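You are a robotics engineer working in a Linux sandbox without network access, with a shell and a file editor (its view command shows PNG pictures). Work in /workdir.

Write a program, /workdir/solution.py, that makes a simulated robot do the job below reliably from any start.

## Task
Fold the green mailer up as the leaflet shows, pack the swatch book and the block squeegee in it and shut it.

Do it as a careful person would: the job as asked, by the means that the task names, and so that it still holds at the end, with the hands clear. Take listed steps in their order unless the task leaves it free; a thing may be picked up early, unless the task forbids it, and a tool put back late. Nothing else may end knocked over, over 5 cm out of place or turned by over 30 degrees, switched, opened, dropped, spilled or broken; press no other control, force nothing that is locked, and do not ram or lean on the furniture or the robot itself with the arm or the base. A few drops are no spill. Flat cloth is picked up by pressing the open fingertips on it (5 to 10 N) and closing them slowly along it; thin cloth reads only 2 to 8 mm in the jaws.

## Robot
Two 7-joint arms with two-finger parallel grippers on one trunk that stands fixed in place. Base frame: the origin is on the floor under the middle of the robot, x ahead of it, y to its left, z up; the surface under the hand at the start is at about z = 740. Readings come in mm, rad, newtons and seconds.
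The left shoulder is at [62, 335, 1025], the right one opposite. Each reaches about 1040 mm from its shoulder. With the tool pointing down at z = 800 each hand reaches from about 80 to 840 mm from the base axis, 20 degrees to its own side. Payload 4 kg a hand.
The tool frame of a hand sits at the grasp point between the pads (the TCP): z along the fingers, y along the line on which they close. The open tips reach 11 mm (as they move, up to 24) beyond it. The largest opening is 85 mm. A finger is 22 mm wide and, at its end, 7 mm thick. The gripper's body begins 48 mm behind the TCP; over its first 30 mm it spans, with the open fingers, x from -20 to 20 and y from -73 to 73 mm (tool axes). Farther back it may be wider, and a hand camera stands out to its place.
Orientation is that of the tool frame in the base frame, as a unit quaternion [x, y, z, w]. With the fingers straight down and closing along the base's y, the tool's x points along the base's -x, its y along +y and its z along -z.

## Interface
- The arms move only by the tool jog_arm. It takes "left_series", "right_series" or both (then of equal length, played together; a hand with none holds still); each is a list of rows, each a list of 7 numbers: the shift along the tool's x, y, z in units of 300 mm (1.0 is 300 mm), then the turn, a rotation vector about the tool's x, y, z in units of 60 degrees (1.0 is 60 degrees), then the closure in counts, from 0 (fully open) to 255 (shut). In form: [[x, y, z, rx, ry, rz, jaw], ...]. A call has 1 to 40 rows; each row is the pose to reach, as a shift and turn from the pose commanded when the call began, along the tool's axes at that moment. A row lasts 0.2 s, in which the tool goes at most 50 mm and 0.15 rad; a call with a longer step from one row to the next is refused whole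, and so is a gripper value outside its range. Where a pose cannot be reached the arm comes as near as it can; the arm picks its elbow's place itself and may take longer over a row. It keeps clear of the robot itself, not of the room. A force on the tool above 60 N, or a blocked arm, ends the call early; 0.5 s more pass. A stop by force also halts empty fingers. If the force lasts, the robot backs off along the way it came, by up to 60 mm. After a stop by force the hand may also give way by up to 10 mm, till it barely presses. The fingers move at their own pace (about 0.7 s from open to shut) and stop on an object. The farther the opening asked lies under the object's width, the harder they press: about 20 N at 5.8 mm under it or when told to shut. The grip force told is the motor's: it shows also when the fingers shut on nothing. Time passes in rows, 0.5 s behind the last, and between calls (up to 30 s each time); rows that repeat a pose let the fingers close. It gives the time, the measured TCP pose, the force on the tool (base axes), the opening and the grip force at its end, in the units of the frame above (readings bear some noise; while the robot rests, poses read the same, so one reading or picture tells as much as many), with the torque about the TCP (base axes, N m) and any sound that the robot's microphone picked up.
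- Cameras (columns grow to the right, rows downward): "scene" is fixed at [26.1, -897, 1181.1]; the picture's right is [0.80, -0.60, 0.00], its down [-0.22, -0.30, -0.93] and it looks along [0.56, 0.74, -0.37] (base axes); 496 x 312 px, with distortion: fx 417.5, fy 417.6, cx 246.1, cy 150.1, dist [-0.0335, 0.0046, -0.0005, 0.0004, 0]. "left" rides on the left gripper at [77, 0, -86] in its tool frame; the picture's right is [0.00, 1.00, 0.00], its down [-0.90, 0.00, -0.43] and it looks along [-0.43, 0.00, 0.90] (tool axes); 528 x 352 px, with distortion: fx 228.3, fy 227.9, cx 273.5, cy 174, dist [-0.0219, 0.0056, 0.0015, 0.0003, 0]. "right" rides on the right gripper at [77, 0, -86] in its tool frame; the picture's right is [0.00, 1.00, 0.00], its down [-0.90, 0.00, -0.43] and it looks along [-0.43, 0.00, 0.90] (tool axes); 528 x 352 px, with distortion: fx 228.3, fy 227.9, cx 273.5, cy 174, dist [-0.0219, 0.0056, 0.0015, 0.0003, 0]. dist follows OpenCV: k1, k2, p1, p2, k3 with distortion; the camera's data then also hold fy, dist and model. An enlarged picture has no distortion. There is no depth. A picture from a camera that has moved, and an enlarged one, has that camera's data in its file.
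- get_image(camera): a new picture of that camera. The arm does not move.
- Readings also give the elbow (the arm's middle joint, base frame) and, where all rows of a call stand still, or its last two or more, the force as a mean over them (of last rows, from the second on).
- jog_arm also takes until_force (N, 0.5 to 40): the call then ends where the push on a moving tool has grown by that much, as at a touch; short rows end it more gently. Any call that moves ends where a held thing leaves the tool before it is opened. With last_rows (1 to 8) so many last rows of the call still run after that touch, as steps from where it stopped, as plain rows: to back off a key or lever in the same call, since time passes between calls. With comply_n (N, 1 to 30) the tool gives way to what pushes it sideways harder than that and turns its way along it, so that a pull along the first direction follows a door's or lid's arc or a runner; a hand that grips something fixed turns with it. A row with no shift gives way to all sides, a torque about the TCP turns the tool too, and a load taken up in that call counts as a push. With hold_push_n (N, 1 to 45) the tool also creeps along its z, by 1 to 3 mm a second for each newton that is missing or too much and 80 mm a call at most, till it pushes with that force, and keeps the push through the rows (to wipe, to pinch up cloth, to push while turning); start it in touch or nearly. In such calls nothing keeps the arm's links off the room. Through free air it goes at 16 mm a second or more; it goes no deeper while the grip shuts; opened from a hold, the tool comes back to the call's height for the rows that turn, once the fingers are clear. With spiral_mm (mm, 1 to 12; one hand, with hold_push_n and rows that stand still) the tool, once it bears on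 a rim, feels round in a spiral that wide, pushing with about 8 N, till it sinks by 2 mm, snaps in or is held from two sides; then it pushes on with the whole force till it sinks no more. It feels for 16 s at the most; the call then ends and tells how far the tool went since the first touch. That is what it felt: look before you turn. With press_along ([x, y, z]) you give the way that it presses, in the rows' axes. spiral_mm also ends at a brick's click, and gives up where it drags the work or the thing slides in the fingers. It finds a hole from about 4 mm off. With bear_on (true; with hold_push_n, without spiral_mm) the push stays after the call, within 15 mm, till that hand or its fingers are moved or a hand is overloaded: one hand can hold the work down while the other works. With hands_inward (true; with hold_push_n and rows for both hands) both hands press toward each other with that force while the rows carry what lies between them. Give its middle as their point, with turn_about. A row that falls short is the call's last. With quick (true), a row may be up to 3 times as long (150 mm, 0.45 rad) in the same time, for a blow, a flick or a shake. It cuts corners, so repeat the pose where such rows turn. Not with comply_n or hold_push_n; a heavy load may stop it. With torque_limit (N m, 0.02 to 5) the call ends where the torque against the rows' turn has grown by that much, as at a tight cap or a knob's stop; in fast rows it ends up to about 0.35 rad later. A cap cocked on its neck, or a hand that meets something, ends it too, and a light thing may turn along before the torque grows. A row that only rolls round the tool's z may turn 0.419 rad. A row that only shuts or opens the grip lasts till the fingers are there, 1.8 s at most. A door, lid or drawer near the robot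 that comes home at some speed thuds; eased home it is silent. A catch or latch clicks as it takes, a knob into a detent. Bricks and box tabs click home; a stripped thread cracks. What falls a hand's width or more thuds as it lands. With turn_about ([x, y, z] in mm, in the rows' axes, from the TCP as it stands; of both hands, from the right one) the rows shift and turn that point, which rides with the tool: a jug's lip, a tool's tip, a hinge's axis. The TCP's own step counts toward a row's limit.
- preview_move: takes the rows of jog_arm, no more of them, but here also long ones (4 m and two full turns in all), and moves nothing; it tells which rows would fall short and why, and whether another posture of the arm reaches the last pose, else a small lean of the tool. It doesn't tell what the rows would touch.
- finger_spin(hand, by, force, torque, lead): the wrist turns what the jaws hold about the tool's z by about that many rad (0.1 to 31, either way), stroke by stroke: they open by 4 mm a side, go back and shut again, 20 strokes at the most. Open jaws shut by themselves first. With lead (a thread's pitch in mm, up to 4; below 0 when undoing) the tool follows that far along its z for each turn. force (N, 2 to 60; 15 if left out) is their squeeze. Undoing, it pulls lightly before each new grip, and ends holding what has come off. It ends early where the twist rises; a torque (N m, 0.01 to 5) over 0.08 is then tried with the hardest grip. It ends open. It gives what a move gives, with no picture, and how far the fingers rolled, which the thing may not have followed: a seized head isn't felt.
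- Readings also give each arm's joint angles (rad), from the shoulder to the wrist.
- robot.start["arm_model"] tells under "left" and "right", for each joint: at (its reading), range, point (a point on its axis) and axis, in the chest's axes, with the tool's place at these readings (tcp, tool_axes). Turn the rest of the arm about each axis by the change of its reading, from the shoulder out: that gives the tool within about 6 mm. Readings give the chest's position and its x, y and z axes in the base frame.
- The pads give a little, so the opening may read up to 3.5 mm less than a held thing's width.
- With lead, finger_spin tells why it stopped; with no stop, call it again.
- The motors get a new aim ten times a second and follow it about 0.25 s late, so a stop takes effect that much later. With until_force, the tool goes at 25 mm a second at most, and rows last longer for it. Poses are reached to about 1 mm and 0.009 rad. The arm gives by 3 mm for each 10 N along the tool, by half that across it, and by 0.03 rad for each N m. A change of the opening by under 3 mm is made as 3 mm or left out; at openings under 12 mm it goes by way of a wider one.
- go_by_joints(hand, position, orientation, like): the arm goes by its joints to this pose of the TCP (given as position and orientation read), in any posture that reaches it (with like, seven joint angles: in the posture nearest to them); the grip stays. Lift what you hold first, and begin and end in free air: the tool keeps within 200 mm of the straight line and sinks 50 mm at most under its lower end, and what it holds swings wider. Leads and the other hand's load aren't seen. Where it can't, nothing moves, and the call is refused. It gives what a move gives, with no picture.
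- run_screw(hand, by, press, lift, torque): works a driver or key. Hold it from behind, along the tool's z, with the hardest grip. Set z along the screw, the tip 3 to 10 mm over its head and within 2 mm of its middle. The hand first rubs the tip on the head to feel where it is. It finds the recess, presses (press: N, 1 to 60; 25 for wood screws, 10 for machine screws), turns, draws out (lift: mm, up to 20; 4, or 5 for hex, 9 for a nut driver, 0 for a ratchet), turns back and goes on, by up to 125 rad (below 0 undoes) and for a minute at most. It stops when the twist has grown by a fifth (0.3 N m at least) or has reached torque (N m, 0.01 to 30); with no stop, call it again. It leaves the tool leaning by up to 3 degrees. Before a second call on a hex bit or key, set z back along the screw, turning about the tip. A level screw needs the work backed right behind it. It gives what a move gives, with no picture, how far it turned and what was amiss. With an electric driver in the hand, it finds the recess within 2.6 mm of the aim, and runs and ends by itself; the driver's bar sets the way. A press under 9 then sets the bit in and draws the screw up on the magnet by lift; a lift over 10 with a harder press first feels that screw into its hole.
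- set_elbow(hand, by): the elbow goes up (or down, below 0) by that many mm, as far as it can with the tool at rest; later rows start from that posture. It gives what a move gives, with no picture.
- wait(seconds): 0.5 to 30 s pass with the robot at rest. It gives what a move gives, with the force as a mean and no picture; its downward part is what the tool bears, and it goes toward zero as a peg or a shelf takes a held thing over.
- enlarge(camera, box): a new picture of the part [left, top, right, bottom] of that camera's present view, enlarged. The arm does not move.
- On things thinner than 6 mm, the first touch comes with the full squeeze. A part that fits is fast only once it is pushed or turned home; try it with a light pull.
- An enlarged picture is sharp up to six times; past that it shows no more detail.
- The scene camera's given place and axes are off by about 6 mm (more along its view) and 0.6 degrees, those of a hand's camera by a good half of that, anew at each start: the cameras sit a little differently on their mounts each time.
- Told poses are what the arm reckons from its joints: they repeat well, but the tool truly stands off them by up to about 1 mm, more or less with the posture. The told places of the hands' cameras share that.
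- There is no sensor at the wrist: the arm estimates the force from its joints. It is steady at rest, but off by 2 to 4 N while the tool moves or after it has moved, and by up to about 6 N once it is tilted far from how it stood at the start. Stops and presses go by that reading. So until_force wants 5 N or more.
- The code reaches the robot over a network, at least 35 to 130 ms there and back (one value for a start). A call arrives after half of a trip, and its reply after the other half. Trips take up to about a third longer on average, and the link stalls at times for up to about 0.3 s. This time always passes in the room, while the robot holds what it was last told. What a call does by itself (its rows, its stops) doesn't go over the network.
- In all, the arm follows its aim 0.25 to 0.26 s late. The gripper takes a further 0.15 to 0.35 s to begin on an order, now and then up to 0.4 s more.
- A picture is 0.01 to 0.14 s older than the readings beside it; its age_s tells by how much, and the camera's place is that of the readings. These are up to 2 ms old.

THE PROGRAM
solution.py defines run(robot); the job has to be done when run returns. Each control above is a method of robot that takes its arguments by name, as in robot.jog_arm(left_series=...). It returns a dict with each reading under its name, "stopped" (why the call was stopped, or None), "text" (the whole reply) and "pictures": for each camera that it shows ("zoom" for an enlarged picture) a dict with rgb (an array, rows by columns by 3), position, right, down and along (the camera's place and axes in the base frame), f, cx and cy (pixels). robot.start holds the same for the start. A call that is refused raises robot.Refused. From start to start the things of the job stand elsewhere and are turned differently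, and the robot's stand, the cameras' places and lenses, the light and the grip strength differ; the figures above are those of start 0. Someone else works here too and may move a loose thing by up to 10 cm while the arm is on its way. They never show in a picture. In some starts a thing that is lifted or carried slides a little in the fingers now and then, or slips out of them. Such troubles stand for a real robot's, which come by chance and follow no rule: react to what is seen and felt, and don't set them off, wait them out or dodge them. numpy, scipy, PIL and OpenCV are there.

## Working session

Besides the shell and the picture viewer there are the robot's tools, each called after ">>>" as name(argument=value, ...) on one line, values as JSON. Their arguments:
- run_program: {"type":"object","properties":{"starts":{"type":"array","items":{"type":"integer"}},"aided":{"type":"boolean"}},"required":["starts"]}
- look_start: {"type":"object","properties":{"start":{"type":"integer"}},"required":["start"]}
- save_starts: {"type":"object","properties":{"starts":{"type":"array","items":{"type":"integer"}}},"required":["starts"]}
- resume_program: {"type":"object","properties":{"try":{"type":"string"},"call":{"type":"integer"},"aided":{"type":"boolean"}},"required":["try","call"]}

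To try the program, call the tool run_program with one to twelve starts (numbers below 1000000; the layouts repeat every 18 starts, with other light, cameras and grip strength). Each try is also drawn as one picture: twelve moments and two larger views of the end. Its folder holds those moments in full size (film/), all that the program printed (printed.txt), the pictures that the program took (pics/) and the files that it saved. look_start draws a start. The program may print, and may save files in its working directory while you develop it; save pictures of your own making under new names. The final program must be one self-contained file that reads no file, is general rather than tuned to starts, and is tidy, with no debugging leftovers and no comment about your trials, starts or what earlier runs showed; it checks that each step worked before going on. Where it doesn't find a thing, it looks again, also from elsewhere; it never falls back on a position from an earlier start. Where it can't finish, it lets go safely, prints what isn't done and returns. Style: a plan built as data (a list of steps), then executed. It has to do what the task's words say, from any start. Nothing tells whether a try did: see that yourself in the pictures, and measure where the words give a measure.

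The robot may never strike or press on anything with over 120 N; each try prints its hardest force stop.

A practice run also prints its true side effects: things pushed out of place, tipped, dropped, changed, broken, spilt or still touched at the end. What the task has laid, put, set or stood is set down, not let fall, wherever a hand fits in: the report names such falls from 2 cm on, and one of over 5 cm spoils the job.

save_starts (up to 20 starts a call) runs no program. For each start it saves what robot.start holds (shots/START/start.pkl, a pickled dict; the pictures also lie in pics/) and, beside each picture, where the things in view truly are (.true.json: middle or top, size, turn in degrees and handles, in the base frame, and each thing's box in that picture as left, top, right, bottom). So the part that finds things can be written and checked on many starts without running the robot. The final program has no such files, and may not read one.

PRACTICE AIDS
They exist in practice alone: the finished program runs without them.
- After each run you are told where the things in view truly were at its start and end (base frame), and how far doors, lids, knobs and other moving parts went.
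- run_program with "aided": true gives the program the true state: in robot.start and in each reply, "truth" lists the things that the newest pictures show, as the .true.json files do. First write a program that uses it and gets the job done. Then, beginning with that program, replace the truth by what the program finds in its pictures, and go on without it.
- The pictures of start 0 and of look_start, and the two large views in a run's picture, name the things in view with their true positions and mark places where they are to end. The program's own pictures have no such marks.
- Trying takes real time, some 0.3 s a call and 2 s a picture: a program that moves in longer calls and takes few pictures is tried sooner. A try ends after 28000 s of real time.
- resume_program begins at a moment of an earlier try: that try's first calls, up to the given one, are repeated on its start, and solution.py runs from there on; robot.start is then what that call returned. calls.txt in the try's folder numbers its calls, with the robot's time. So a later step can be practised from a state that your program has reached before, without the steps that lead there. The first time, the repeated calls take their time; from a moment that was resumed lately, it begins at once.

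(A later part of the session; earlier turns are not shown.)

>>> run_program(starts=[300,301,302,303,304,305,306,307,308,309,310,311])

```text
start 300: the program ran to its end; ended at 653 s after 330 calls; force stops 0; side effects: none; picture: runs/069_start300/film.png
truly, at the start (base frame, mm): green mailer middle [382.0, 126.0, 741.0], turned -105.0 degrees; swatch book middle [371.0, 424.0, 749.0], turned -172.0 degrees; green mailer inside top [386.0, 125.0, 743.0], turned -105.0 degrees; block squeegee middle [481.0, -176.0, 748.0], turned 90.0 degrees; green mailer right outer wall middle [349.0, 6.0, 741.0], turned to -0.0 degrees (shut 90.0, open 0.0); green mailer right wall top middle [340.0, -26.0, 741.0], turned to 0.0 degrees (shut 90.0, open 0.0); green mailer right back ear middle [434.0, -7.0, 741.0], turned to 0.0 degrees (shut 90.0, open 0.0); green mailer right inner wall middle [332.0, -58.0, 741.0], turned to 0.0 degrees (shut 90.0, open 0.0); green mailer right front ear middle [269.0, 38.0, 741.0], turned to -0.0 degrees (shut 90.0, open 0.0); green mailer back wall middle [466.0, 103.0, 741.0], turned to -0.0 degrees (shut 90.0, open 0.0); green mailer right lid wing middle [522.0, -21.0, 741.0], turned to 0.0 degrees (shut 90.0, open 0.0); green mailer left inner wall middle [433.0, 310.0, 741.0], turned to 0.0 degrees (shut 90.0, open 0.0); green mailer front wall middle [299.0, 149.0, 741.0], turned to 0.0 degrees (shut 90.0, open 0.0); green mailer left wall top middle [424.0, 278.0, 741.0], turned to 0.0 degrees (shut 90.0, open 0.0); green mailer left back ear middle [495.0, 214.0, 741.0], turned to 0.0 degrees (shut 90.0, open 0.0); green mailer lid middle [549.0, 80.0, 741.0], turned to -0.0 degrees (shut 90.0, open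 0.0)
truly, at the end (base frame, mm): green mailer right wall top middle [462.0, -97.0, 802.0], turned to 92.1 degrees (shut 90.0, open 0.0); green mailer left wall top middle [464.0, 83.0, 802.0], turned to 91.9 degrees (shut 90.0, open 0.0); green mailer right outer wall middle [462.0, -100.0, 772.0], turned to 89.6 degrees (shut 90.0, open 0.0); green mailer right lid wing middle [463.0, -89.0, 778.0], turned to 89.1 degrees (shut 90.0, open 0.0); green mailer right inner wall middle [462.0, -93.0, 772.0], turned to 87.2 degrees (shut 90.0, open 0.0); green mailer left outer wall middle [464.0, 87.0, 772.0], turned to 89.6 degrees (shut 90.0, open 0.0); green mailer left lid wing middle [465.0, 75.0, 778.0], turned to 91.2 degrees (shut 90.0, open 0.0); green mailer left inner wall middle [464.0, 80.0, 772.0], turned to 87.4 degrees (shut 90.0, open 0.0); green mailer lid middle [464.0, -7.0, 800.0], turned to 91.5 degrees (shut 90.0, open 0.0); green mailer back wall middle [519.0, -7.0, 772.0], turned to 90.9 degrees (shut 90.0, open 0.0); green mailer front wall middle [406.0, -6.0, 772.0], turned to 89.4 degrees (shut 90.0, open 0.0); leaflet middle [814.0, 15.0, 873.0], turned -80.0 degrees
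truly, parts that move: green mailer right outer wall turns from 90 (shut) to 0 (open) degrees: -0 at the start, -0.2 to 90.4 on the way, 89.6 at the end; green mailer right wall top turns from 90 (shut) to 0 (open) degrees: 0 at the start, -0.3 to 98.7 on the way, 92.1 at the end; green mailer right back ear turns from 90 (shut) to 0 (open) degrees: 0 at the start, -77 to 172 on the way, 89.5 at the end; green mailer right inner wall turns from 90 (shut) to 0 (open) degrees: 0 at the start, 0 to 109.8 on the way, 87.2 at the end; green mailer right front ear turns from 90 (shut) to 0 (open) degrees: -0 at the start, -61.6 to 172 on the way, 89.5 at the end; green mailer back wall turns from 90 (shut) to 0 (open) degrees: -0 at the start, -0 to 162.2 on the way, 90.9 at the end; green mailer right lid wing turns from 90 (shut) to 0 (open) degrees: 0 at the start, -0.4 to 172 on the way, 89.1 at the end; green mailer left inner wall turns from 90 (shut) to 0 (open) degrees: 0 at the start, 0 to 109.9 on the way, 87.4 at the end
The mailer is folded, packed and shut.

start 301: the program ran to its end; ended at 741 s after 363 calls; force stops 0; side effects: none; picture: runs/069_start301/film.png
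truly, at the start (base frame, mm): green mailer middle [537.0, -61.0, 741.0], turned 163.0 degrees; swatch book middle [691.0, 203.0, 749.0], turned -74.0 degrees; green mailer inside top [536.0, -64.0, 743.0], turned 163.0 degrees; block squeegee middle [591.0, -355.0, 748.0], turned -117.0 degrees; green mailer tuck flap middle [461.0, -303.0, 741.0], turned to -0.0 degrees (shut 90.0, open 0.0); green mailer left lid wing middle [585.0, -257.0, 741.0], turned to 0.0 degrees (shut 90.0, open 0.0); green mailer lid middle [486.0, -225.0, 741.0], turned to -0.0 degrees (shut 90.0, open 0.0); green mailer left back ear middle [621.0, -177.0, 741.0], turned to 0.0 degrees (shut 90.0, open 0.0); green mailer right lid wing middle [386.0, -195.0, 741.0], turned to 0.0 degrees (shut 90.0, open 0.0); green mailer back wall middle [511.0, -144.0, 741.0], turned to -0.0 degrees (shut 90.0, open 0.0); green mailer right back ear middle [402.0, -108.0, 741.0], turned to 0.0 degrees (shut 90.0, open 0.0); green mailer left outer wall middle [655.0, -97.0, 741.0], turned to -0.0 degrees (shut 90.0, open 0.0); green mailer left wall top middle [688.0, -108.0, 741.0], turned to 0.0 degrees (shut 90.0, open 0.0); green mailer left inner wall middle [719.0, -117.0, 741.0], turned to 0.0 degrees (shut 90.0, open 0.0); green mailer right outer wall middle [419.0, -24.0, 741.0], turned to -0.0 degrees (shut 90.0, open 0.0); green mailer right wall top middle [386.0, -14.0, 741.0], turned to 0.0 degrees (shut 90.0, open 0.0)
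truly, at the end (base frame, mm): green mailer right wall top middle [476.0, -93.0, 802.0], turned to 92.9 degrees (shut 90.0, open 0.0); green mailer left wall top middle [474.0, 87.0, 802.0], turned to 91.8 degrees (shut 90.0, open 0.0); green mailer right outer wall middle [476.0, -96.0, 772.0], turned to 89.6 degrees (shut 90.0, open 0.0); green mailer right lid wing middle [477.0, -85.0, 778.0], turned to 89.1 degrees (shut 90.0, open 0.0); green mailer left outer wall middle [474.0, 91.0, 772.0], turned to 89.6 degrees (shut 90.0, open 0.0); green mailer right inner wall middle [476.0, -89.0, 772.0], turned to 86.4 degrees (shut 90.0, open 0.0); green mailer left lid wing middle [475.0, 78.0, 778.0], turned to 91.8 degrees (shut 90.0, open 0.0); green mailer left inner wall middle [474.0, 84.0, 772.0], turned to 87.5 degrees (shut 90.0, open 0.0); green mailer lid middle [476.0, -3.0, 800.0], turned to 91.4 degrees (shut 90.0, open 0.0); green mailer front wall middle [418.0, -3.0, 772.0], turned to 89.3 degrees (shut 90.0, open 0.0); green mailer back wall middle [531.0, -2.0, 772.0], turned to 91.0 degrees (shut 90.0, open 0.0)
truly, parts that move: green mailer tuck flap turns from 90 (shut) to 0 (open) degrees: -0 at the start, -21.7 to 124.7 on the way, 88.2 at the end; green mailer left lid wing turns from 90 (shut) to 0 (open) degrees: 0 at the start, -0.3 to 172 on the way, 91.8 at the end; green mailer lid turns from 90 (shut) to 0 (open) degrees: -0 at the start, -71.9 to 91.4 on the way, 91.4 at the end; green mailer left back ear turns from 90 (shut) to 0 (open) degrees: 0 at the start, -75.8 to 172 on the way, 89.5 at the end; green mailer right lid wing turns from 90 (shut) to 0 (open) degrees: 0 at the start, -0.9 to 172 on the way, 89.1 at the end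; green mailer back wall turns from 90 (shut) to 0 (open) degrees: -0 at the start, -0 to 161.9 on the way, 91 at the end; green mailer right back ear turns from 90 (shut) to 0 (open) degrees: 0 at the start, -75.8 to 172 on the way, 89.5 at the end; green mailer left outer wall turns from 90 (shut) to 0 (open) degrees: -0 at the start, -1.7 to 90.4 on the way, 89.6 at the end
The mailer is folded, packed and shut.

start 302: the program ran to its end; ended at 697 s after 361 calls; force stops 0; side effects: none; picture: runs/069_start302/film.png
truly, at the start (base frame, mm): green mailer middle [500.0, -185.0, 741.0], turned 142.0 degrees; swatch book middle [506.0, 159.0, 749.0], turned 7.0 degrees; green mailer inside top [498.0, -189.0, 743.0], turned 142.0 degrees; block squeegee middle [545.0, -457.0, 748.0], turned -60.0 degrees; green mailer right inner wall middle [350.0, -68.0, 741.0], turned to 0.0 degrees (shut 90.0, open 0.0); green mailer right front ear middle [463.0, -47.0, 741.0], turned to -0.0 degrees (shut 90.0, open 0.0); green mailer right wall top middle [376.0, -88.0, 741.0], turned to 0.0 degrees (shut 90.0, open 0.0); green mailer right outer wall middle [403.0, -109.0, 741.0], turned to -0.0 degrees (shut 90.0, open 0.0); green mailer left lid wing middle [476.0, -386.0, 741.0], turned to 0.0 degrees (shut 90.0, open 0.0); green mailer left back ear middle [538.0, -324.0, 741.0], turned to 0.0 degrees (shut 90.0, open 0.0); green mailer right back ear middle [357.0, -182.0, 741.0], turned to 0.0 degrees (shut 90.0, open 0.0); green mailer front wall middle [554.0, -117.0, 741.0], turned to 0.0 degrees (shut 90.0, open 0.0); green mailer tuck flap middle [344.0, -386.0, 741.0], turned to -0.0 degrees (shut 90.0, open 0.0); green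 mailer lid middle [394.0, -321.0, 741.0], turned to -0.0 degrees (shut 90.0, open 0.0); green mailer left inner wall middle [651.0, -303.0, 741.0], turned to 0.0 degrees (shut 90.0, open 0.0); green mailer left wall top middle [625.0, -283.0, 741.0], turned to 0.0 degrees (shut 90.0, open 0.0)
truly, at the end (base frame, mm): green mailer right wall top middle [464.0, -93.0, 802.0], turned to 93.2 degrees (shut 90.0, open 0.0); green mailer left wall top middle [467.0, 87.0, 802.0], turned to 91.8 degrees (shut 90.0, open 0.0); green mailer right outer wall middle [463.0, -96.0, 772.0], turned to 89.6 degrees (shut 90.0, open 0.0); green mailer left outer wall middle [467.0, 91.0, 772.0], turned to 89.6 degrees (shut 90.0, open 0.0); green mailer right lid wing middle [465.0, -85.0, 778.0], turned to 89.1 degrees (shut 90.0, open 0.0); green mailer right inner wall middle [464.0, -89.0, 772.0], turned to 86.1 degrees (shut 90.0, open 0.0); green mailer left lid wing middle [468.0, 79.0, 778.0], turned to 90.9 degrees (shut 90.0, open 0.0); green mailer left inner wall middle [467.0, 84.0, 772.0], turned to 87.6 degrees (shut 90.0, open 0.0); green mailer lid middle [466.0, -3.0, 800.0], turned to 91.4 degrees (shut 90.0, open 0.0); green mailer back wall middle [521.0, -4.0, 772.0], turned to 91.0 degrees (shut 90.0, open 0.0); green mailer front wall middle [409.0, -2.0, 772.0], turned to 89.4 degrees (shut 90.0, open 0.0)
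truly, parts that move: green mailer right inner wall turns from 90 (shut) to 0 (open) degrees: 0 at the start, 0 to 109 on the way, 86.1 at the end; green mailer right front ear turns from 90 (shut) to 0 (open) degrees: -0 at the start, -68.8 to 172 on the way, 89.6 at the end; green mailer right wall top turns from 90 (shut) to 0 (open) degrees: 0 at the start, -0.3 to 98.6 on the way, 93.2 at the end; green mailer right outer wall turns from 90 (shut) to 0 (open) degrees: -0 at the start, -0.1 to 90.4 on the way, 89.6 at the end; green mailer left lid wing turns from 90 (shut) to 0 (open) degrees: 0 at the start, -1.5 to 172 on the way, 90.9 at the end; green mailer left back ear turns from 90 (shut) to 0 (open) degrees: 0 at the start, -75.7 to 172 on the way, 89.5 at the end; green mailer right back ear turns from 90 (shut) to 0 (open) degrees: 0 at the start, -75.7 to 172 on the way, 89.5 at the end; green mailer front wall turns from 90 (shut) to 0 (open) degrees: 0 at the start, -0.3 to 158.2 on the way, 89.4 at the end
The mailer is folded, packed and shut.

start 303: the program ran to its end; ended at 725 s after 363 calls; force stops 0; side effects: none; picture: runs/069_start303/film.png
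truly, at the start (base frame, mm): green mailer middle [512.0, -19.0, 741.0], turned -151.0 degrees; swatch book middle [459.0, 327.0, 749.0], turned 0.0 degrees; green mailer inside top [514.0, -23.0, 743.0], turned -151.0 degrees; block squeegee middle [380.0, -217.0, 748.0], turned 27.0 degrees; green mailer right lid wing middle [505.0, -221.0, 741.0], turned to 0.0 degrees (shut 90.0, open 0.0); green mailer left front ear middle [571.0, 112.0, 741.0], turned to -0.0 degrees (shut 90.0, open 0.0); green mailer right back ear middle [453.0, -150.0, 741.0], turned to 0.0 degrees (shut 90.0, open 0.0); green mailer lid middle [596.0, -170.0, 741.0], turned to -0.0 degrees (shut 90.0, open 0.0); green mailer front wall middle [470.0, 57.0, 741.0], turned to 0.0 degrees (shut 90.0, open 0.0); green mailer back wall middle [554.0, -95.0, 741.0], turned to -0.0 degrees (shut 90.0, open 0.0); green mailer tuck flap middle [635.0, -241.0, 741.0], turned to -0.0 degrees (shut 90.0, open 0.0); green mailer right outer wall middle [404.0, -79.0, 741.0], turned to -0.0 degrees (shut 90.0, open 0.0); green mailer right wall top middle [374.0, -96.0, 741.0], turned to 0.0 degrees (shut 90.0, open 0.0); green mailer right inner wall middle [345.0, -112.0, 741.0], turned to 0.0 degrees (shut 90.0, open 0.0); green mailer left outer wall middle [620.0, 41.0, 741.0], turned to -0.0 degrees (shut 90.0, open 0.0); green mailer left wall top middle [650.0, 57.0, 741.0], turned to 0.0 degrees (shut 90.0, open 0.0)
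truly, at the end (base frame, mm): green mailer right wall top middle [469.0, -95.0, 802.0], turned to 92.4 degrees (shut 90.0, open 0.0); green mailer left wall top middle [468.0, 85.0, 802.0], turned to 92.3 degrees (shut 90.0, open 0.0); green mailer right outer wall middle [469.0, -99.0, 772.0], turned to 89.6 degrees (shut 90.0, open 0.0); green mailer right lid wing middle [470.0, -88.0, 778.0], turned to 89.1 degrees (shut 90.0, open 0.0); green mailer right inner wall middle [469.0, -92.0, 772.0], turned to 86.9 degrees (shut 90.0, open 0.0); green mailer left outer wall middle [468.0, 88.0, 772.0], turned to 89.6 degrees (shut 90.0, open 0.0); green mailer left lid wing middle [469.0, 76.0, 778.0], turned to 91.0 degrees (shut 90.0, open 0.0); green mailer left inner wall middle [468.0, 81.0, 772.0], turned to 87.1 degrees (shut 90.0, open 0.0); green mailer lid middle [469.0, -5.0, 800.0], turned to 91.4 degrees (shut 90.0, open 0.0); green mailer back wall middle [524.0, -5.0, 772.0], turned to 91.0 degrees (shut 90.0, open 0.0); green mailer front wall middle [412.0, -5.0, 772.0], turned to 89.4 degrees (shut 90.0, open 0.0); leaflet middle [865.0, -90.0, 873.0], turned -102.0 degrees
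truly, parts that move: green mailer right lid wing turns from 90 (shut) to 0 (open) degrees: 0 at the start, -0.2 to 172 on the way, 89.1 at the end; green mailer left front ear turns from 90 (shut) to 0 (open) degrees: -0 at the start, -68 to 172 on the way, 89.5 at the end; green mailer right back ear turns from 90 (shut) to 0 (open) degrees: 0 at the start, -76.7 to 172 on the way, 89.5 at the end; green mailer lid turns from 90 (shut) to 0 (open) degrees: -0 at the start, -72.5 to 91.4 on the way, 91.4 at the end; green mailer front wall turns from 90 (shut) to 0 (open) degrees: 0 at the start, 0 to 158 on the way, 89.4 at the end; green mailer back wall turns from 90 (shut) to 0 (open) degrees: -0 at the start, -0 to 162.1 on the way, 91 at the end; green mailer tuck flap turns from 90 (shut) to 0 (open) degrees: -0 at the start, -21.6 to 124.7 on the way, 88.2 at the end; green mailer right outer wall turns from 90 (shut) to 0 (open) degrees: -0 at the start, -0 to 90.4 on the way, 89.6 at the end
shut the lid: the flap stands at 53 degrees
The mailer is folded, packed and shut.

start 304: the program ran to its end; ended at 669 s after 341 calls; force stops 0; side effects: none; picture: runs/069_start304/film.png
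truly, at the start (base frame, mm): green mailer middle [507.0, -89.0, 741.0], turned -130.0 degrees; swatch book middle [479.0, 248.0, 749.0], turned -156.0 degrees; green mailer inside top [510.0, -92.0, 743.0], turned -130.0 degrees; block squeegee middle [491.0, -388.0, 748.0], turned -11.0 degrees; green mailer left front ear middle [516.0, 54.0, 741.0], turned to -0.0 degrees (shut 90.0, open 0.0); green mailer right back ear middle [498.0, -232.0, 741.0], turned to 0.0 degrees (shut 90.0, open 0.0); green mailer right inner wall middle [383.0, -235.0, 741.0], turned to 0.0 degrees (shut 90.0, open 0.0); green mailer right wall top middle [404.0, -210.0, 741.0], turned to 0.0 degrees (shut 90.0, open 0.0); green mailer front wall middle [441.0, -33.0, 741.0], turned to 0.0 degrees (shut 90.0, open 0.0); green mailer right outer wall middle [426.0, -184.0, 741.0], turned to -0.0 degrees (shut 90.0, open 0.0); green mailer right lid wing middle [571.0, -281.0, 741.0], turned to 0.0 degrees (shut 90.0, open 0.0); green mailer left outer wall middle [587.0, 5.0, 741.0], turned to -0.0 degrees (shut 90.0, open 0.0); green mailer left wall top middle [609.0, 31.0, 741.0], turned to 0.0 degrees (shut 90.0, open 0.0); green mailer left inner wall middle [630.0, 56.0, 741.0], turned to 0.0 degrees (shut 90.0, open 0.0); green mailer right front ear middle [367.0, -121.0, 741.0], turned to -0.0 degrees (shut 90.0, open 0.0); green mailer back wall middle [573.0, -146.0, 741.0], turned to -0.0 degrees (shut 90.0, open 0.0)
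truly, at the end (base frame, mm): green mailer left wall top middle [480.0, 88.0, 802.0], turned to 92.0 degrees (shut 90.0, open 0.0); green mailer right wall top middle [485.0, -93.0, 802.0], turned to 92.0 degrees (shut 90.0, open 0.0); green mailer left outer wall middle [480.0, 91.0, 772.0], turned to 89.6 degrees (shut 90.0, open 0.0); green mailer right outer wall middle [485.0, -96.0, 772.0], turned to 89.6 degrees (shut 90.0, open 0.0); green mailer left lid wing middle [481.0, 79.0, 778.0], turned to 91.8 degrees (shut 90.0, open 0.0); green mailer left inner wall middle [480.0, 84.0, 772.0], turned to 87.3 degrees (shut 90.0, open 0.0); green mailer right lid wing middle [485.0, -85.0, 778.0], turned to 89.0 degrees (shut 90.0, open 0.0); green mailer right inner wall middle [485.0, -89.0, 772.0], turned to 87.4 degrees (shut 90.0, open 0.0); green mailer lid middle [483.0, -2.0, 800.0], turned to 91.3 degrees (shut 90.0, open 0.0); green mailer front wall middle [426.0, -4.0, 772.0], turned to 89.3 degrees (shut 90.0, open 0.0); green mailer back wall middle [538.0, -1.0, 772.0], turned to 91.1 degrees (shut 90.0, open 0.0)
truly, parts that move: green mailer left front ear turns from 90 (shut) to 0 (open) degrees: -0 at the start, -70.6 to 172 on the way, 89.5 at the end; green mailer right back ear turns from 90 (shut) to 0 (open) degrees: 0 at the start, -75.4 to 172 on the way, 89.5 at the end; green mailer right inner wall turns from 90 (shut) to 0 (open) degrees: 0 at the start, 0 to 108.8 on the way, 87.4 at the end; green mailer right wall top turns from 90 (shut) to 0 (open) degrees: 0 at the start, -0.3 to 95.6 on the way, 92 at the end; green mailer front wall turns from 90 (shut) to 0 (open) degrees: 0 at the start, -0.1 to 158.8 on the way, 89.3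 at the end; green mailer right outer wall turns from 90 (shut) to 0 (open) degrees: -0 at the start, -0.1 to 90.4 on the way, 89.6 at the end; green mailer right lid wing turns from 90 (shut) to 0 (open) degrees: 0 at the start, -0.3 to 172 on the way, 89 at the end; green mailer left outer wall turns from 90 (shut) to 0 (open) degrees: -0 at the start, -1.1 to 90.4 on the way, 89.6 at the end
The mailer is folded, packed and shut.

start 305: the program ran to its end; ended at 601 s after 297 calls; force stops 0; side effects: none; picture: runs/069_start305/film.png
truly, at the start (base frame, mm): green mailer middle [489.0, -51.0, 741.0], turned 4.0 degrees; swatch book middle [389.0, 311.0, 749.0], turned -108.0 degrees; green mailer inside top [488.0, -47.0, 743.0], turned 4.0 degrees; block squeegee middle [587.0, -277.0, 748.0], turned -56.0 degrees; green mailer front wall middle [495.0, -137.0, 741.0], turned to 0.0 degrees (shut 90.0, open 0.0); green mailer right front ear middle [609.0, -128.0, 741.0], turned to -0.0 degrees (shut 90.0, open 0.0); green mailer tuck flap middle [470.0, 203.0, 741.0], turned to -0.0 degrees (shut 90.0, open 0.0); green mailer lid middle [476.0, 121.0, 741.0], turned to -0.0 degrees (shut 90.0, open 0.0); green mailer left front ear middle [380.0, -144.0, 741.0], turned to -0.0 degrees (shut 90.0, open 0.0); green mailer right lid wing middle [580.0, 129.0, 741.0], turned to 0.0 degrees (shut 90.0, open 0.0); green mailer left lid wing middle [372.0, 114.0, 741.0], turned to 0.0 degrees (shut 90.0, open 0.0); green mailer right outer wall middle [612.0, -42.0, 741.0], turned to -0.0 degrees (shut 90.0, open 0.0); green mailer back wall middle [482.0, 36.0, 741.0], turned to -0.0 degrees (shut 90.0, open 0.0); green mailer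 right wall top middle [646.0, -40.0, 741.0], turned to 0.0 degrees (shut 90.0, open 0.0); green mailer right back ear middle [597.0, 43.0, 741.0], turned to 0.0 degrees (shut 90.0, open 0.0); green mailer right inner wall middle [679.0, -37.0, 741.0], turned to 0.0 degrees (shut 90.0, open 0.0)
truly, at the end (base frame, mm): green mailer right wall top middle [478.0, -92.0, 802.0], turned to 92.5 degrees (shut 90.0, open 0.0); green mailer left wall top middle [477.0, 89.0, 802.0], turned to 91.9 degrees (shut 90.0, open 0.0); green mailer right outer wall middle [478.0, -95.0, 772.0], turned to 89.6 degrees (shut 90.0, open 0.0); green mailer right lid wing middle [479.0, -84.0, 778.0], turned to 89.1 degrees (shut 90.0, open 0.0); green mailer left outer wall middle [477.0, 92.0, 772.0], turned to 89.6 degrees (shut 90.0, open 0.0); green mailer right inner wall middle [478.0, -88.0, 772.0], turned to 86.8 degrees (shut 90.0, open 0.0); green mailer left lid wing middle [477.0, 79.0, 778.0], turned to 92.9 degrees (shut 90.0, open 0.0); green mailer left inner wall middle [477.0, 85.0, 772.0], turned to 87.4 degrees (shut 90.0, open 0.0); green mailer lid middle [478.0, -2.0, 800.0], turned to 91.4 degrees (shut 90.0, open 0.0); green mailer front wall middle [420.0, -2.0, 772.0], turned to 89.4 degrees (shut 90.0, open 0.0); green mailer back wall middle [533.0, -1.0, 772.0], turned to 91.0 degrees (shut 90.0, open 0.0)
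truly, parts that move: green mailer front wall turns from 90 (shut) to 0 (open) degrees: 0 at the start, 0 to 158.9 on the way, 89.4 at the end; green mailer right front ear turns from 90 (shut) to 0 (open) degrees: -0 at the start, -70.9 to 172 on the way, 89.5 at the end; green mailer tuck flap turns from 90 (shut) to 0 (open) degrees: -0 at the start, -21.5 to 125.1 on the way, 88.2 at the end; green mailer lid turns from 90 (shut) to 0 (open) degrees: -0 at the start, -72.1 to 91.4 on the way, 91.4 at the end; green mailer left front ear turns from 90 (shut) to 0 (open) degrees: -0 at the start, -70.9 to 172 on the way, 89.5 at the end; green mailer right lid wing turns from 90 (shut) to 0 (open) degrees: 0 at the start, -0.7 to 172 on the way, 89.1 at the end; green mailer left lid wing turns from 90 (shut) to 0 (open) degrees: 0 at the start, -0.9 to 172 on the way, 92.9 at the end; green mailer right outer wall turns from 90 (shut) to 0 (open) degrees: -0 at the start, -0 to 90.4 on the way, 89.6 at the end
The mailer is folded, packed and shut.

start 306: the program ran to its end; ended at 626 s after 320 calls; force stops 0; side effects: none; picture: runs/069_start306/film.png
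truly, at the start (base frame, mm): green mailer middle [499.0, -228.0, 741.0], turned -9.0 degrees; swatch book middle [506.0, 265.0, 749.0], turned -53.0 degrees; green mailer inside top [499.0, -224.0, 743.0], turned -9.0 degrees; block squeegee middle [504.0, -495.0, 748.0], turned -44.0 degrees; green mailer left lid wing middle [422.0, -41.0, 741.0], turned to 0.0 degrees (shut 90.0, open 0.0); green mailer right front ear middle [599.0, -330.0, 741.0], turned to -0.0 degrees (shut 90.0, open 0.0); green mailer left back ear middle [398.0, -126.0, 741.0], turned to 0.0 degrees (shut 90.0, open 0.0); green mailer front wall middle [486.0, -314.0, 741.0], turned to 0.0 degrees (shut 90.0, open 0.0); green mailer lid middle [525.0, -57.0, 741.0], turned to -0.0 degrees (shut 90.0, open 0.0); green mailer tuck flap middle [538.0, 23.0, 741.0], turned to -0.0 degrees (shut 90.0, open 0.0); green mailer back wall middle [512.0, -142.0, 741.0], turned to -0.0 degrees (shut 90.0, open 0.0); green mailer left wall top middle [343.0, -204.0, 741.0], turned to 0.0 degrees (shut 90.0, open 0.0); green mailer left outer wall middle [376.0, -209.0, 741.0], turned to -0.0 degrees (shut 90.0, open 0.0); green mailer left inner wall middle [310.0, -199.0, 741.0], turned to 0.0 degrees (shut 90.0, open 0.0); green mailer right outer wall middle [621.0, -247.0, 741.0], turned to -0.0 degrees (shut 90.0, open 0.0); green mailer right wall top middle [655.0, -252.0, 741.0], turned to 0.0 degrees (shut 90.0, open 0.0)
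truly, at the end (base frame, mm): green mailer right wall top middle [474.0, -95.0, 802.0], turned to 92.5 degrees (shut 90.0, open 0.0); green mailer left wall top middle [471.0, 85.0, 802.0], turned to 92.1 degrees (shut 90.0, open 0.0); green mailer right outer wall middle [474.0, -98.0, 772.0], turned to 89.6 degrees (shut 90.0, open 0.0); green mailer right lid wing middle [474.0, -87.0, 778.0], turned to 89.1 degrees (shut 90.0, open 0.0); green mailer right inner wall middle [473.0, -91.0, 772.0], turned to 86.8 degrees (shut 90.0, open 0.0); green mailer left outer wall middle [471.0, 89.0, 772.0], turned to 89.6 degrees (shut 90.0, open 0.0); green mailer left lid wing middle [472.0, 77.0, 778.0], turned to 91.0 degrees (shut 90.0, open 0.0); green mailer left inner wall middle [471.0, 82.0, 772.0], turned to 87.3 degrees (shut 90.0, open 0.0); green mailer lid middle [473.0, -5.0, 800.0], turned to 91.5 degrees (shut 90.0, open 0.0); green mailer back wall middle [528.0, -4.0, 772.0], turned to 90.9 degrees (shut 90.0, open 0.0); green mailer front wall middle [416.0, -5.0, 772.0], turned to 89.4 degrees (shut 90.0, open 0.0)
truly, parts that move: green mailer left lid wing turns from 90 (shut) to 0 (open) degrees: 0 at the start, -0.9 to 172 on the way, 91 at the end; green mailer right front ear turns from 90 (shut) to 0 (open) degrees: -0 at the start, -68.9 to 172 on the way, 89.5 at the end; green mailer left back ear turns from 90 (shut) to 0 (open) degrees: 0 at the start, -76 to 172 on the way, 89.5 at the end; green mailer front wall turns from 90 (shut) to 0 (open) degrees: 0 at the start, 0 to 158.3 on the way, 89.4 at the end; green mailer lid turns from 90 (shut) to 0 (open) degrees: -0 at the start, -72.5 to 91.5 on the way, 91.5 at the end; green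 mailer tuck flap turns from 90 (shut) to 0 (open) degrees: -0 at the start, -21.2 to 123 on the way, 88.1 at the end; green mailer back wall turns from 90 (shut) to 0 (open) degrees: -0 at the start, -0 to 161.9 on the way, 90.9 at the end; green mailer left wall top turns from 90 (shut) to 0 (open) degrees: 0 at the start, -0.5 to 98.7 on the way, 92.1 at the end
The mailer is folded, packed and shut.

start 307: the program ran to its end; ended at 638 s after 327 calls; force stops 0; side effects: none; picture: runs/069_start307/film.png
truly, at the start (base frame, mm): green mailer middle [494.0, -57.0, 741.0], turned -25.0 degrees; swatch book middle [359.0, 186.0, 749.0], turned 172.0 degrees; green mailer inside top [495.0, -53.0, 743.0], turned -25.0 degrees; block squeegee middle [518.0, -344.0, 748.0], turned -1.0 degrees; green mailer left lid wing middle [471.0, 144.0, 741.0], turned to 0.0 degrees (shut 90.0, open 0.0); green mailer left back ear middle [425.0, 69.0, 741.0], turned to 0.0 degrees (shut 90.0, open 0.0); green mailer right front ear middle [563.0, -182.0, 741.0], turned to -0.0 degrees (shut 90.0, open 0.0); green mailer front wall middle [458.0, -136.0, 741.0], turned to 0.0 degrees (shut 90.0, open 0.0); green mailer lid middle [566.0, 100.0, 741.0], turned to -0.0 degrees (shut 90.0, open 0.0); green mailer back wall middle [530.0, 23.0, 741.0], turned to -0.0 degrees (shut 90.0, open 0.0); green mailer tuck flap middle [600.0, 174.0, 741.0], turned to -0.0 degrees (shut 90.0, open 0.0); green mailer left wall top middle [350.0, 9.0, 741.0], turned to 0.0 degrees (shut 90.0, open 0.0); green mailer left outer wall middle [381.0, -5.0, 741.0], turned to -0.0 degrees (shut 90.0, open 0.0); green mailer left inner wall middle [320.0, 23.0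, 741.0], turned to 0.0 degrees (shut 90.0, open 0.0); green mailer right outer wall middle [607.0, -108.0, 741.0], turned to -0.0 degrees (shut 90.0, open 0.0); green mailer right wall top middle [637.0, -123.0, 741.0], turned to 0.0 degrees (shut 90.0, open 0.0)
truly, at the end (base frame, mm): green mailer right wall top middle [460.0, -97.0, 802.0], turned to 92.9 degrees (shut 90.0, open 0.0); green mailer left wall top middle [460.0, 83.0, 802.0], turned to 92.1 degrees (shut 90.0, open 0.0); green mailer right outer wall middle [460.0, -100.0, 772.0], turned to 89.6 degrees (shut 90.0, open 0.0); green mailer right lid wing middle [461.0, -89.0, 778.0], turned to 89.1 degrees (shut 90.0, open 0.0); green mailer right inner wall middle [460.0, -93.0, 772.0], turned to 86.4 degrees (shut 90.0, open 0.0); green mailer left outer wall middle [460.0, 87.0, 772.0], turned to 89.6 degrees (shut 90.0, open 0.0); green mailer left lid wing middle [460.0, 75.0, 778.0], turned to 90.8 degrees (shut 90.0, open 0.0); green mailer left inner wall middle [460.0, 80.0, 772.0], turned to 87.3 degrees (shut 90.0, open 0.0); green mailer lid middle [460.0, -7.0, 800.0], turned to 91.4 degrees (shut 90.0, open 0.0); green mailer back wall middle [516.0, -7.0, 772.0], turned to 91.0 degrees (shut 90.0, open 0.0); green mailer front wall middle [403.0, -7.0, 772.0], turned to 89.4 degrees (shut 90.0, open 0.0); leaflet middle [836.0, 40.0, 873.0], turned -98.0 degrees; ball of twine middle [845.0, 420.0, 775.0], turned -90.0 degrees
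truly, parts that move: green mailer left lid wing turns from 90 (shut) to 0 (open) degrees: 0 at the start, -0.5 to 172 on the way, 90.8 at the end; green mailer left back ear turns from 90 (shut) to 0 (open) degrees: 0 at the start, -75.6 to 172 on the way, 89.5 at the end; green mailer right front ear turns from 90 (shut) to 0 (open) degrees: -0 at the start, -68.4 to 172 on the way, 89.5 at the end; green mailer front wall turns from 90 (shut) to 0 (open) degrees: 0 at the start, 0 to 158.1 on the way, 89.4 at the end; green mailer lid turns from 90 (shut) to 0 (open) degrees: -0 at the start, -71.7 to 91.4 on the way, 91.4 at the end; green mailer back wall turns from 90 (shut) to 0 (open) degrees: -0 at the start, -0 to 161.8 on the way, 91 at the end; green mailer tuck flap turns from 90 (shut) to 0 (open) degrees: -0 at the start, -21.5 to 124.7 on the way, 88.2 at the end; green mailer left wall top turns from 90 (shut) to 0 (open) degrees: 0 at the start, -0.4 to 98.3 on the way, 92.1 at the end
pack the swatch book: the load slipped out of the fingers
The mailer is folded, packed and shut.

start 308: the program ran to its end; ended at 671 s after 350 calls; force stops 0; side effects: none; picture: runs/069_start308/film.png
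truly, at the start (base frame, mm): green mailer middle [525.0, 70.0, 741.0], turned 108.0 degrees; swatch book middle [420.0, 403.0, 749.0], turned -158.0 degrees; green mailer inside top [521.0, 68.0, 743.0], turned 108.0 degrees; block squeegee middle [627.0, -201.0, 748.0], turned -67.0 degrees; green mailer right front ear middle [570.0, 206.0, 741.0], turned to -0.0 degrees (shut 90.0, open 0.0); green mailer right inner wall middle [465.0, 251.0, 741.0], turned to 0.0 degrees (shut 90.0, open 0.0); green mailer right wall top middle [475.0, 220.0, 741.0], turned to 0.0 degrees (shut 90.0, open 0.0); green mailer right outer wall middle [486.0, 187.0, 741.0], turned to -0.0 degrees (shut 90.0, open 0.0); green mailer right back ear middle [407.0, 152.0, 741.0], turned to 0.0 degrees (shut 90.0, open 0.0); green mailer front wall middle [607.0, 97.0, 741.0], turned to 0.0 degrees (shut 90.0, open 0.0); green mailer left back ear middle [480.0, -66.0, 741.0], turned to 0.0 degrees (shut 90.0, open 0.0); green mailer left lid wing middle [394.0, -84.0, 741.0], turned to 0.0 degrees (shut 90.0, open 0.0); green mailer left outer wall middle [564.0, -48.0, 741.0], turned to -0.0 degrees (shut 90.0, open 0.0); green mailer left wall top middle [575.0, -80.0, 741.0], turned to 0.0 degrees (shut 90.0, open 0.0); green mailer left inner wall middle [585.0, -112.0, 741.0], turned to 0.0 degrees (shut 90.0, open 0.0); green mailer back wall middle [442.0, 42.0, 741.0], turned to -0.0 degrees (shut 90.0, open 0.0)
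truly, at the end (base frame, mm): green mailer right wall top middle [472.0, -97.0, 802.0], turned to 92.4 degrees (shut 90.0, open 0.0); green mailer left wall top middle [477.0, 84.0, 802.0], turned to 91.8 degrees (shut 90.0, open 0.0); green mailer right outer wall middle [472.0, -100.0, 772.0], turned to 89.6 degrees (shut 90.0, open 0.0); green mailer right lid wing middle [473.0, -89.0, 778.0], turned to 89.0 degrees (shut 90.0, open 0.0); green mailer right inner wall middle [472.0, -93.0, 772.0], turned to 86.9 degrees (shut 90.0, open 0.0); green mailer left outer wall middle [478.0, 87.0, 772.0], turned to 89.6 degrees (shut 90.0, open 0.0); green mailer left lid wing middle [478.0, 75.0, 778.0], turned to 91.0 degrees (shut 90.0, open 0.0); green mailer left inner wall middle [477.0, 80.0, 772.0], turned to 87.5 degrees (shut 90.0, open 0.0); green mailer lid middle [475.0, -6.0, 800.0], turned to 91.3 degrees (shut 90.0, open 0.0); green mailer back wall middle [531.0, -8.0, 772.0], turned to 91.1 degrees (shut 90.0, open 0.0); green mailer front wall middle [418.0, -5.0, 772.0], turned to 89.3 degrees (shut 90.0, open 0.0)
truly, parts that move: green mailer right front ear turns from 90 (shut) to 0 (open) degrees: -0 at the start, -70.1 to 172 on the way, 89.5 at the end; green mailer right inner wall turns from 90 (shut) to 0 (open) degrees: 0 at the start, 0 to 108.7 on the way, 86.9 at the end; green mailer right wall top turns from 90 (shut) to 0 (open) degrees: 0 at the start, -0.3 to 97.5 on the way, 92.4 at the end; green mailer right outer wall turns from 90 (shut) to 0 (open) degrees: -0 at the start, -0 to 90.4 on the way, 89.6 at the end; green mailer right back ear turns from 90 (shut) to 0 (open) degrees: 0 at the start, -75.7 to 172 on the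 way, 89.5 at the end; green mailer front wall turns from 90 (shut) to 0 (open) degrees: 0 at the start, 0 to 158.7 on the way, 89.3 at the end; green mailer left back ear turns from 90 (shut) to 0 (open) degrees: 0 at the start, -75.7 to 172 on the way, 89.5 at the end; green mailer left lid wing turns from 90 (shut) to 0 (open) degrees: 0 at the start, -2.2 to 172 on the way, 91 at the end
pack the block squeegee: the load slipped out of the fingers
The mailer is folded, packed and shut.

start 309: the program ran to its end; ended at 613 s after 313 calls; force stops 0; side effects: none; picture: runs/069_start309/film.png
truly, at the start (base frame, mm): green mailer middle [580.0, 1.0, 741.0], turned -8.0 degrees; swatch book middle [469.0, 356.0, 749.0], turned -170.0 degrees; green mailer inside top [581.0, 5.0, 743.0], turned -8.0 degrees; block squeegee middle [488.0, -356.0, 748.0], turned 107.0 degrees; green mailer front wall middle [568.0, -85.0, 741.0], turned to 0.0 degrees (shut 90.0, open 0.0); green mailer left front ear middle [454.0, -68.0, 741.0], turned to -0.0 degrees (shut 90.0, open 0.0); green mailer left lid wing middle [500.0, 187.0, 741.0], turned to 0.0 degrees (shut 90.0, open 0.0); green mailer tuck flap middle [615.0, 252.0, 741.0], turned to -0.0 degrees (shut 90.0, open 0.0); green mailer lid middle [604.0, 171.0, 741.0], turned to -0.0 degrees (shut 90.0, open 0.0); green mailer left back ear middle [478.0, 101.0, 741.0], turned to 0.0 degrees (shut 90.0, open 0.0); green mailer right front ear middle [682.0, -100.0, 741.0], turned to -0.0 degrees (shut 90.0, open 0.0); green mailer left outer wall middle [457.0, 18.0, 741.0], turned to -0.0 degrees (shut 90.0, open 0.0); green mailer back wall middle [592.0, 87.0, 741.0], turned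 to -0.0 degrees (shut 90.0, open 0.0); green mailer left wall top middle [424.0, 23.0, 741.0], turned to -0.0 degrees (shut 90.0, open 0.0); green mailer left inner wall middle [391.0, 27.0, 741.0], turned to -0.0 degrees (shut 90.0, open 0.0); green mailer right lid wing middle [707.0, 158.0, 741.0], turned to 0.0 degrees (shut 90.0, open 0.0)
truly, at the end (base frame, mm): green mailer right wall top middle [474.0, -94.0, 802.0], turned to 92.4 degrees (shut 90.0, open 0.0); green mailer left wall top middle [469.0, 86.0, 802.0], turned to 92.0 degrees (shut 90.0, open 0.0); green mailer right outer wall middle [474.0, -98.0, 772.0], turned to 89.6 degrees (shut 90.0, open 0.0); green mailer right lid wing middle [474.0, -87.0, 778.0], turned to 89.1 degrees (shut 90.0, open 0.0); green mailer right inner wall middle [473.0, -91.0, 772.0], turned to 86.9 degrees (shut 90.0, open 0.0); green mailer left outer wall middle [469.0, 89.0, 772.0], turned to 89.6 degrees (shut 90.0, open 0.0); green mailer left lid wing middle [470.0, 77.0, 778.0], turned to 91.9 degrees (shut 90.0, open 0.0); green mailer left inner wall middle [469.0, 82.0, 772.0], turned to 87.3 degrees (shut 90.0, open 0.0); green mailer lid middle [472.0, -4.0, 800.0], turned to 91.4 degrees (shut 90.0, open 0.0); green mailer front wall middle [414.0, -6.0, 772.0], turned to 89.4 degrees (shut 90.0, open 0.0); green mailer back wall middle [527.0, -3.0, 772.0], turned to 91.0 degrees (shut 90.0, open 0.0)
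truly, parts that move: green mailer front wall turns from 90 (shut) to 0 (open) degrees: 0 at the start, 0 to 159.3 on the way, 89.4 at the end; green mailer left front ear turns from 90 (shut) to 0 (open) degrees: -0 at the start, -72 to 172 on the way, 89.5 at the end; green mailer left lid wing turns from 90 (shut) to 0 (open) degrees: 0 at the start, -0.1 to 172 on the way, 91.9 at the end; green mailer tuck flap turns from 90 (shut) to 0 (open) degrees: -0 at the start, -21.8 to 123.5 on the way, 88.1 at the end; green mailer lid turns from 90 (shut) to 0 (open) degrees: -0 at the start, -71.2 to 91.4 on the way, 91.4 at the end; green mailer left back ear turns from 90 (shut) to 0 (open) degrees: 0 at the start, -76.8 to 172 on the way, 89.5 at the end; green mailer right front ear turns from 90 (shut) to 0 (open) degrees: -0 at the start, -72 to 172 on the way, 89.6 at the end; green mailer left outer wall turns from 90 (shut) to 0 (open) degrees: -0 at the start, -4.2 to 90.4 on the way, 89.6 at the end
lay the blank out: the load slipped out of the fingers
The mailer is folded, packed and shut.

start 310: the program ran to its end; ended at 669 s after 340 calls; force stops 0; side effects: none; picture: runs/069_start310/film.png
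truly, at the start (base frame, mm): green mailer middle [478.0, 57.0, 741.0], turned 167.0 degrees; swatch book middle [557.0, 363.0, 749.0], turned -108.0 degrees; green mailer inside top [477.0, 53.0, 743.0], turned 167.0 degrees; block squeegee middle [390.0, -337.0, 748.0], turned -116.0 degrees; green mailer left lid wing middle [542.0, -135.0, 741.0], turned to 0.0 degrees (shut 90.0, open 0.0); green mailer lid middle [440.0, -112.0, 741.0], turned to -0.0 degrees (shut 90.0, open 0.0); green mailer tuck flap middle [422.0, -191.0, 741.0], turned to -0.0 degrees (shut 90.0, open 0.0); green mailer left back ear middle [571.0, -52.0, 741.0], turned to 0.0 degrees (shut 90.0, open 0.0); green mailer back wall middle [459.0, -28.0, 741.0], turned to -0.0 degrees (shut 90.0, open 0.0); green mailer front wall middle [497.0, 141.0, 741.0], turned to 0.0 degrees (shut 90.0, open 0.0); green mailer right front ear middle [384.0, 165.0, 741.0], turned to -0.0 degrees (shut 90.0, open 0.0); green mailer right lid wing middle [338.0, -90.0, 741.0], turned to 0.0 degrees (shut 90.0, open 0.0); green mailer left outer wall middle [599.0, 30.0, 741.0], turned to -0.0 degrees (shut 90.0, open 0.0); green mailer left front ear middle [608.0, 115.0, 741.0], turned to -0.0 degrees (shut 90.0, open 0.0); green mailer left wall top middle [632.0, 22.0, 741.0], turned to 0.0 degrees (shut 90.0, open 0.0); green mailer left inner wall middle [664.0, 15.0, 741.0], turned to 0.0 degrees (shut 90.0, open 0.0)
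truly, at the end (base frame, mm): green mailer right wall top middle [475.0, -91.0, 802.0], turned to 92.7 degrees (shut 90.0, open 0.0); green mailer left wall top middle [466.0, 89.0, 802.0], turned to 92.1 degrees (shut 90.0, open 0.0); green mailer right outer wall middle [476.0, -94.0, 772.0], turned to 89.6 degrees (shut 90.0, open 0.0); green mailer left outer wall middle [466.0, 92.0, 772.0], turned to 89.6 degrees (shut 90.0, open 0.0); green mailer right lid wing middle [476.0, -83.0, 778.0], turned to 89.1 degrees (shut 90.0, open 0.0); green mailer right inner wall middle [475.0, -87.0, 772.0], turned to 86.6 degrees (shut 90.0, open 0.0); green mailer left lid wing middle [467.0, 81.0, 778.0], turned to 89.8 degrees (shut 90.0, open 0.0); green mailer left inner wall middle [466.0, 85.0, 772.0], turned to 87.2 degrees (shut 90.0, open 0.0); green mailer lid middle [471.0, -1.0, 800.0], turned to 91.4 degrees (shut 90.0, open 0.0); green mailer front wall middle [414.0, -4.0, 772.0], turned to 89.4 degrees (shut 90.0, open 0.0); green mailer back wall middle [527.0, 2.0, 772.0], turned to 91.0 degrees (shut 90.0, open 0.0); leaflet middle [836.0, 5.0, 873.0], turned -106.0 degrees
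truly, parts that move: green mailer left lid wing turns from 90 (shut) to 0 (open) degrees: 0 at the start, -0.4 to 172 on the way, 89.8 at the end; green mailer lid turns from 90 (shut) to 0 (open) degrees: -0 at the start, -72.1 to 91.4 on the way, 91.4 at the end; green mailer tuck flap turns from 90 (shut) to 0 (open) degrees: -0 at the start, -22 to 126.7 on the way, 88.2 at the end; green mailer left back ear turns from 90 (shut) to 0 (open) degrees: 0 at the start, -75.8 to 172 on the way, 89.5 at the end; green mailer back wall turns from 90 (shut) to 0 (open) degrees: -0 at the start, -0.1 to 161.9 on the way, 91 at the end; green mailer front wall turns from 90 (shut) to 0 (open) degrees: 0 at the start, 0 to 158 on the way, 89.4 at the end; green mailer right front ear turns from 90 (shut) to 0 (open) degrees: -0 at the start, -68.1 to 172 on the way, 89.5 at the end; green mailer right lid wing turns from 90 (shut) to 0 (open) degrees: 0 at the start, -0.6 to 172 on the way, 89.1 at the end
The mailer is folded, packed and shut.

start 311: the program ran to its end; ended at 675 s after 340 calls; force stops 0; side effects: none; picture: runs/069_start311/film.png
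truly, at the start (base frame, mm): green mailer middle [506.0, -91.0, 741.0], turned -66.0 degrees; swatch book middle [721.0, 180.0, 749.0], turned 177.0 degrees; green mailer inside top [509.0, -90.0, 743.0], turned -66.0 degrees; block squeegee middle [667.0, -314.0, 748.0], turned -143.0 degrees; green mailer right front ear middle [475.0, -231.0, 741.0], turned to -0.0 degrees (shut 90.0, open 0.0); green mailer right wall top middle [570.0, -235.0, 741.0], turned to 0.0 degrees (shut 90.0, open 0.0); green mailer right outer wall middle [556.0, -205.0, 741.0], turned to -0.0 degrees (shut 90.0, open 0.0); green mailer right inner wall middle [584.0, -266.0, 741.0], turned to 0.0 degrees (shut 90.0, open 0.0); green mailer left inner wall middle [427.0, 83.0, 741.0], turned to 0.0 degrees (shut 90.0, open 0.0); green mailer left back ear middle [537.0, 49.0, 741.0], turned to 0.0 degrees (shut 90.0, open 0.0); green mailer left wall top middle [441.0, 53.0, 741.0], turned to 0.0 degrees (shut 90.0, open 0.0); green mailer front wall middle [427.0, -127.0, 741.0], turned to 0.0 degrees (shut 90.0, open 0.0); green mailer left lid wing middle [621.0, 75.0, 741.0], turned to 0.0 degrees (shut 90.0, open 0.0); green mailer left outer wall middle [455.0, 22.0, 741.0], turned to -0.0 degrees (shut 90.0, open 0.0); green mailer right back ear middle [631.0, -161.0, 741.0], turned to 0.0 degrees (shut 90.0, open 0.0); green mailer left front ear middle [380.0, -22.0, 741.0], turned to -0.0 degrees (shut 90.0, open 0.0)
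truly, at the end (base frame, mm): green mailer left wall top middle [479.0, 90.0, 802.0], turned to 91.3 degrees (shut 90.0, open 0.0); green mailer right wall top middle [477.0, -91.0, 802.0], turned to 92.5 degrees (shut 90.0, open 0.0); green mailer left outer wall middle [479.0, 93.0, 772.0], turned to 89.5 degrees (shut 90.0, open 0.0); green mailer left lid wing middle [480.0, 81.0, 778.0], turned to 90.4 degrees (shut 90.0, open 0.0); green mailer left inner wall middle [479.0, 86.0, 772.0], turned to 88.0 degrees (shut 90.0, open 0.0); green mailer right outer wall middle [477.0, -94.0, 772.0], turned to 89.6 degrees (shut 90.0, open 0.0); green mailer right lid wing middle [478.0, -83.0, 778.0], turned to 89.0 degrees (shut 90.0, open 0.0); green mailer right inner wall middle [477.0, -87.0, 772.0], turned to 86.8 degrees (shut 90.0, open 0.0); green mailer lid middle [478.0, -1.0, 800.0], turned to 91.5 degrees (shut 90.0, open 0.0); green mailer front wall middle [421.0, 0.0, 772.0], turned to 89.3 degrees (shut 90.0, open 0.0); green mailer back wall middle [534.0, -1.0, 772.0], turned to 90.9 degrees (shut 90.0, open 0.0)
truly, parts that move: green mailer right front ear turns from 90 (shut) to 0 (open) degrees: -0 at the start, -72.8 to 172 on the way, 89.5 at the end; green mailer right wall top turns from 90 (shut) to 0 (open) degrees: 0 at the start, -0.2 to 96.7 on the way, 92.5 at the end; green mailer right outer wall turns from 90 (shut) to 0 (open) degrees: -0 at the start, -0.1 to 90.4 on the way, 89.6 at the end; green mailer right inner wall turns from 90 (shut) to 0 (open) degrees: 0 at the start, 0 to 109.4 on the way, 86.8 at the end; green mailer left inner wall turns from 90 (shut) to 0 (open) degrees: 0 at the start, 0 to 108.5 on the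 way, 88 at the end; green mailer left back ear turns from 90 (shut) to 0 (open) degrees: 0 at the start, -74.2 to 172 on the way, 89.5 at the end; green mailer left wall top turns from 90 (shut) to 0 (open) degrees: 0 at the start, -0.3 to 98.8 on the way, 91.3 at the end; green mailer front wall turns from 90 (shut) to 0 (open) degrees: 0 at the start, 0 to 159.5 on the way, 89.3 at the end
The mailer is folded, packed and shut.
```

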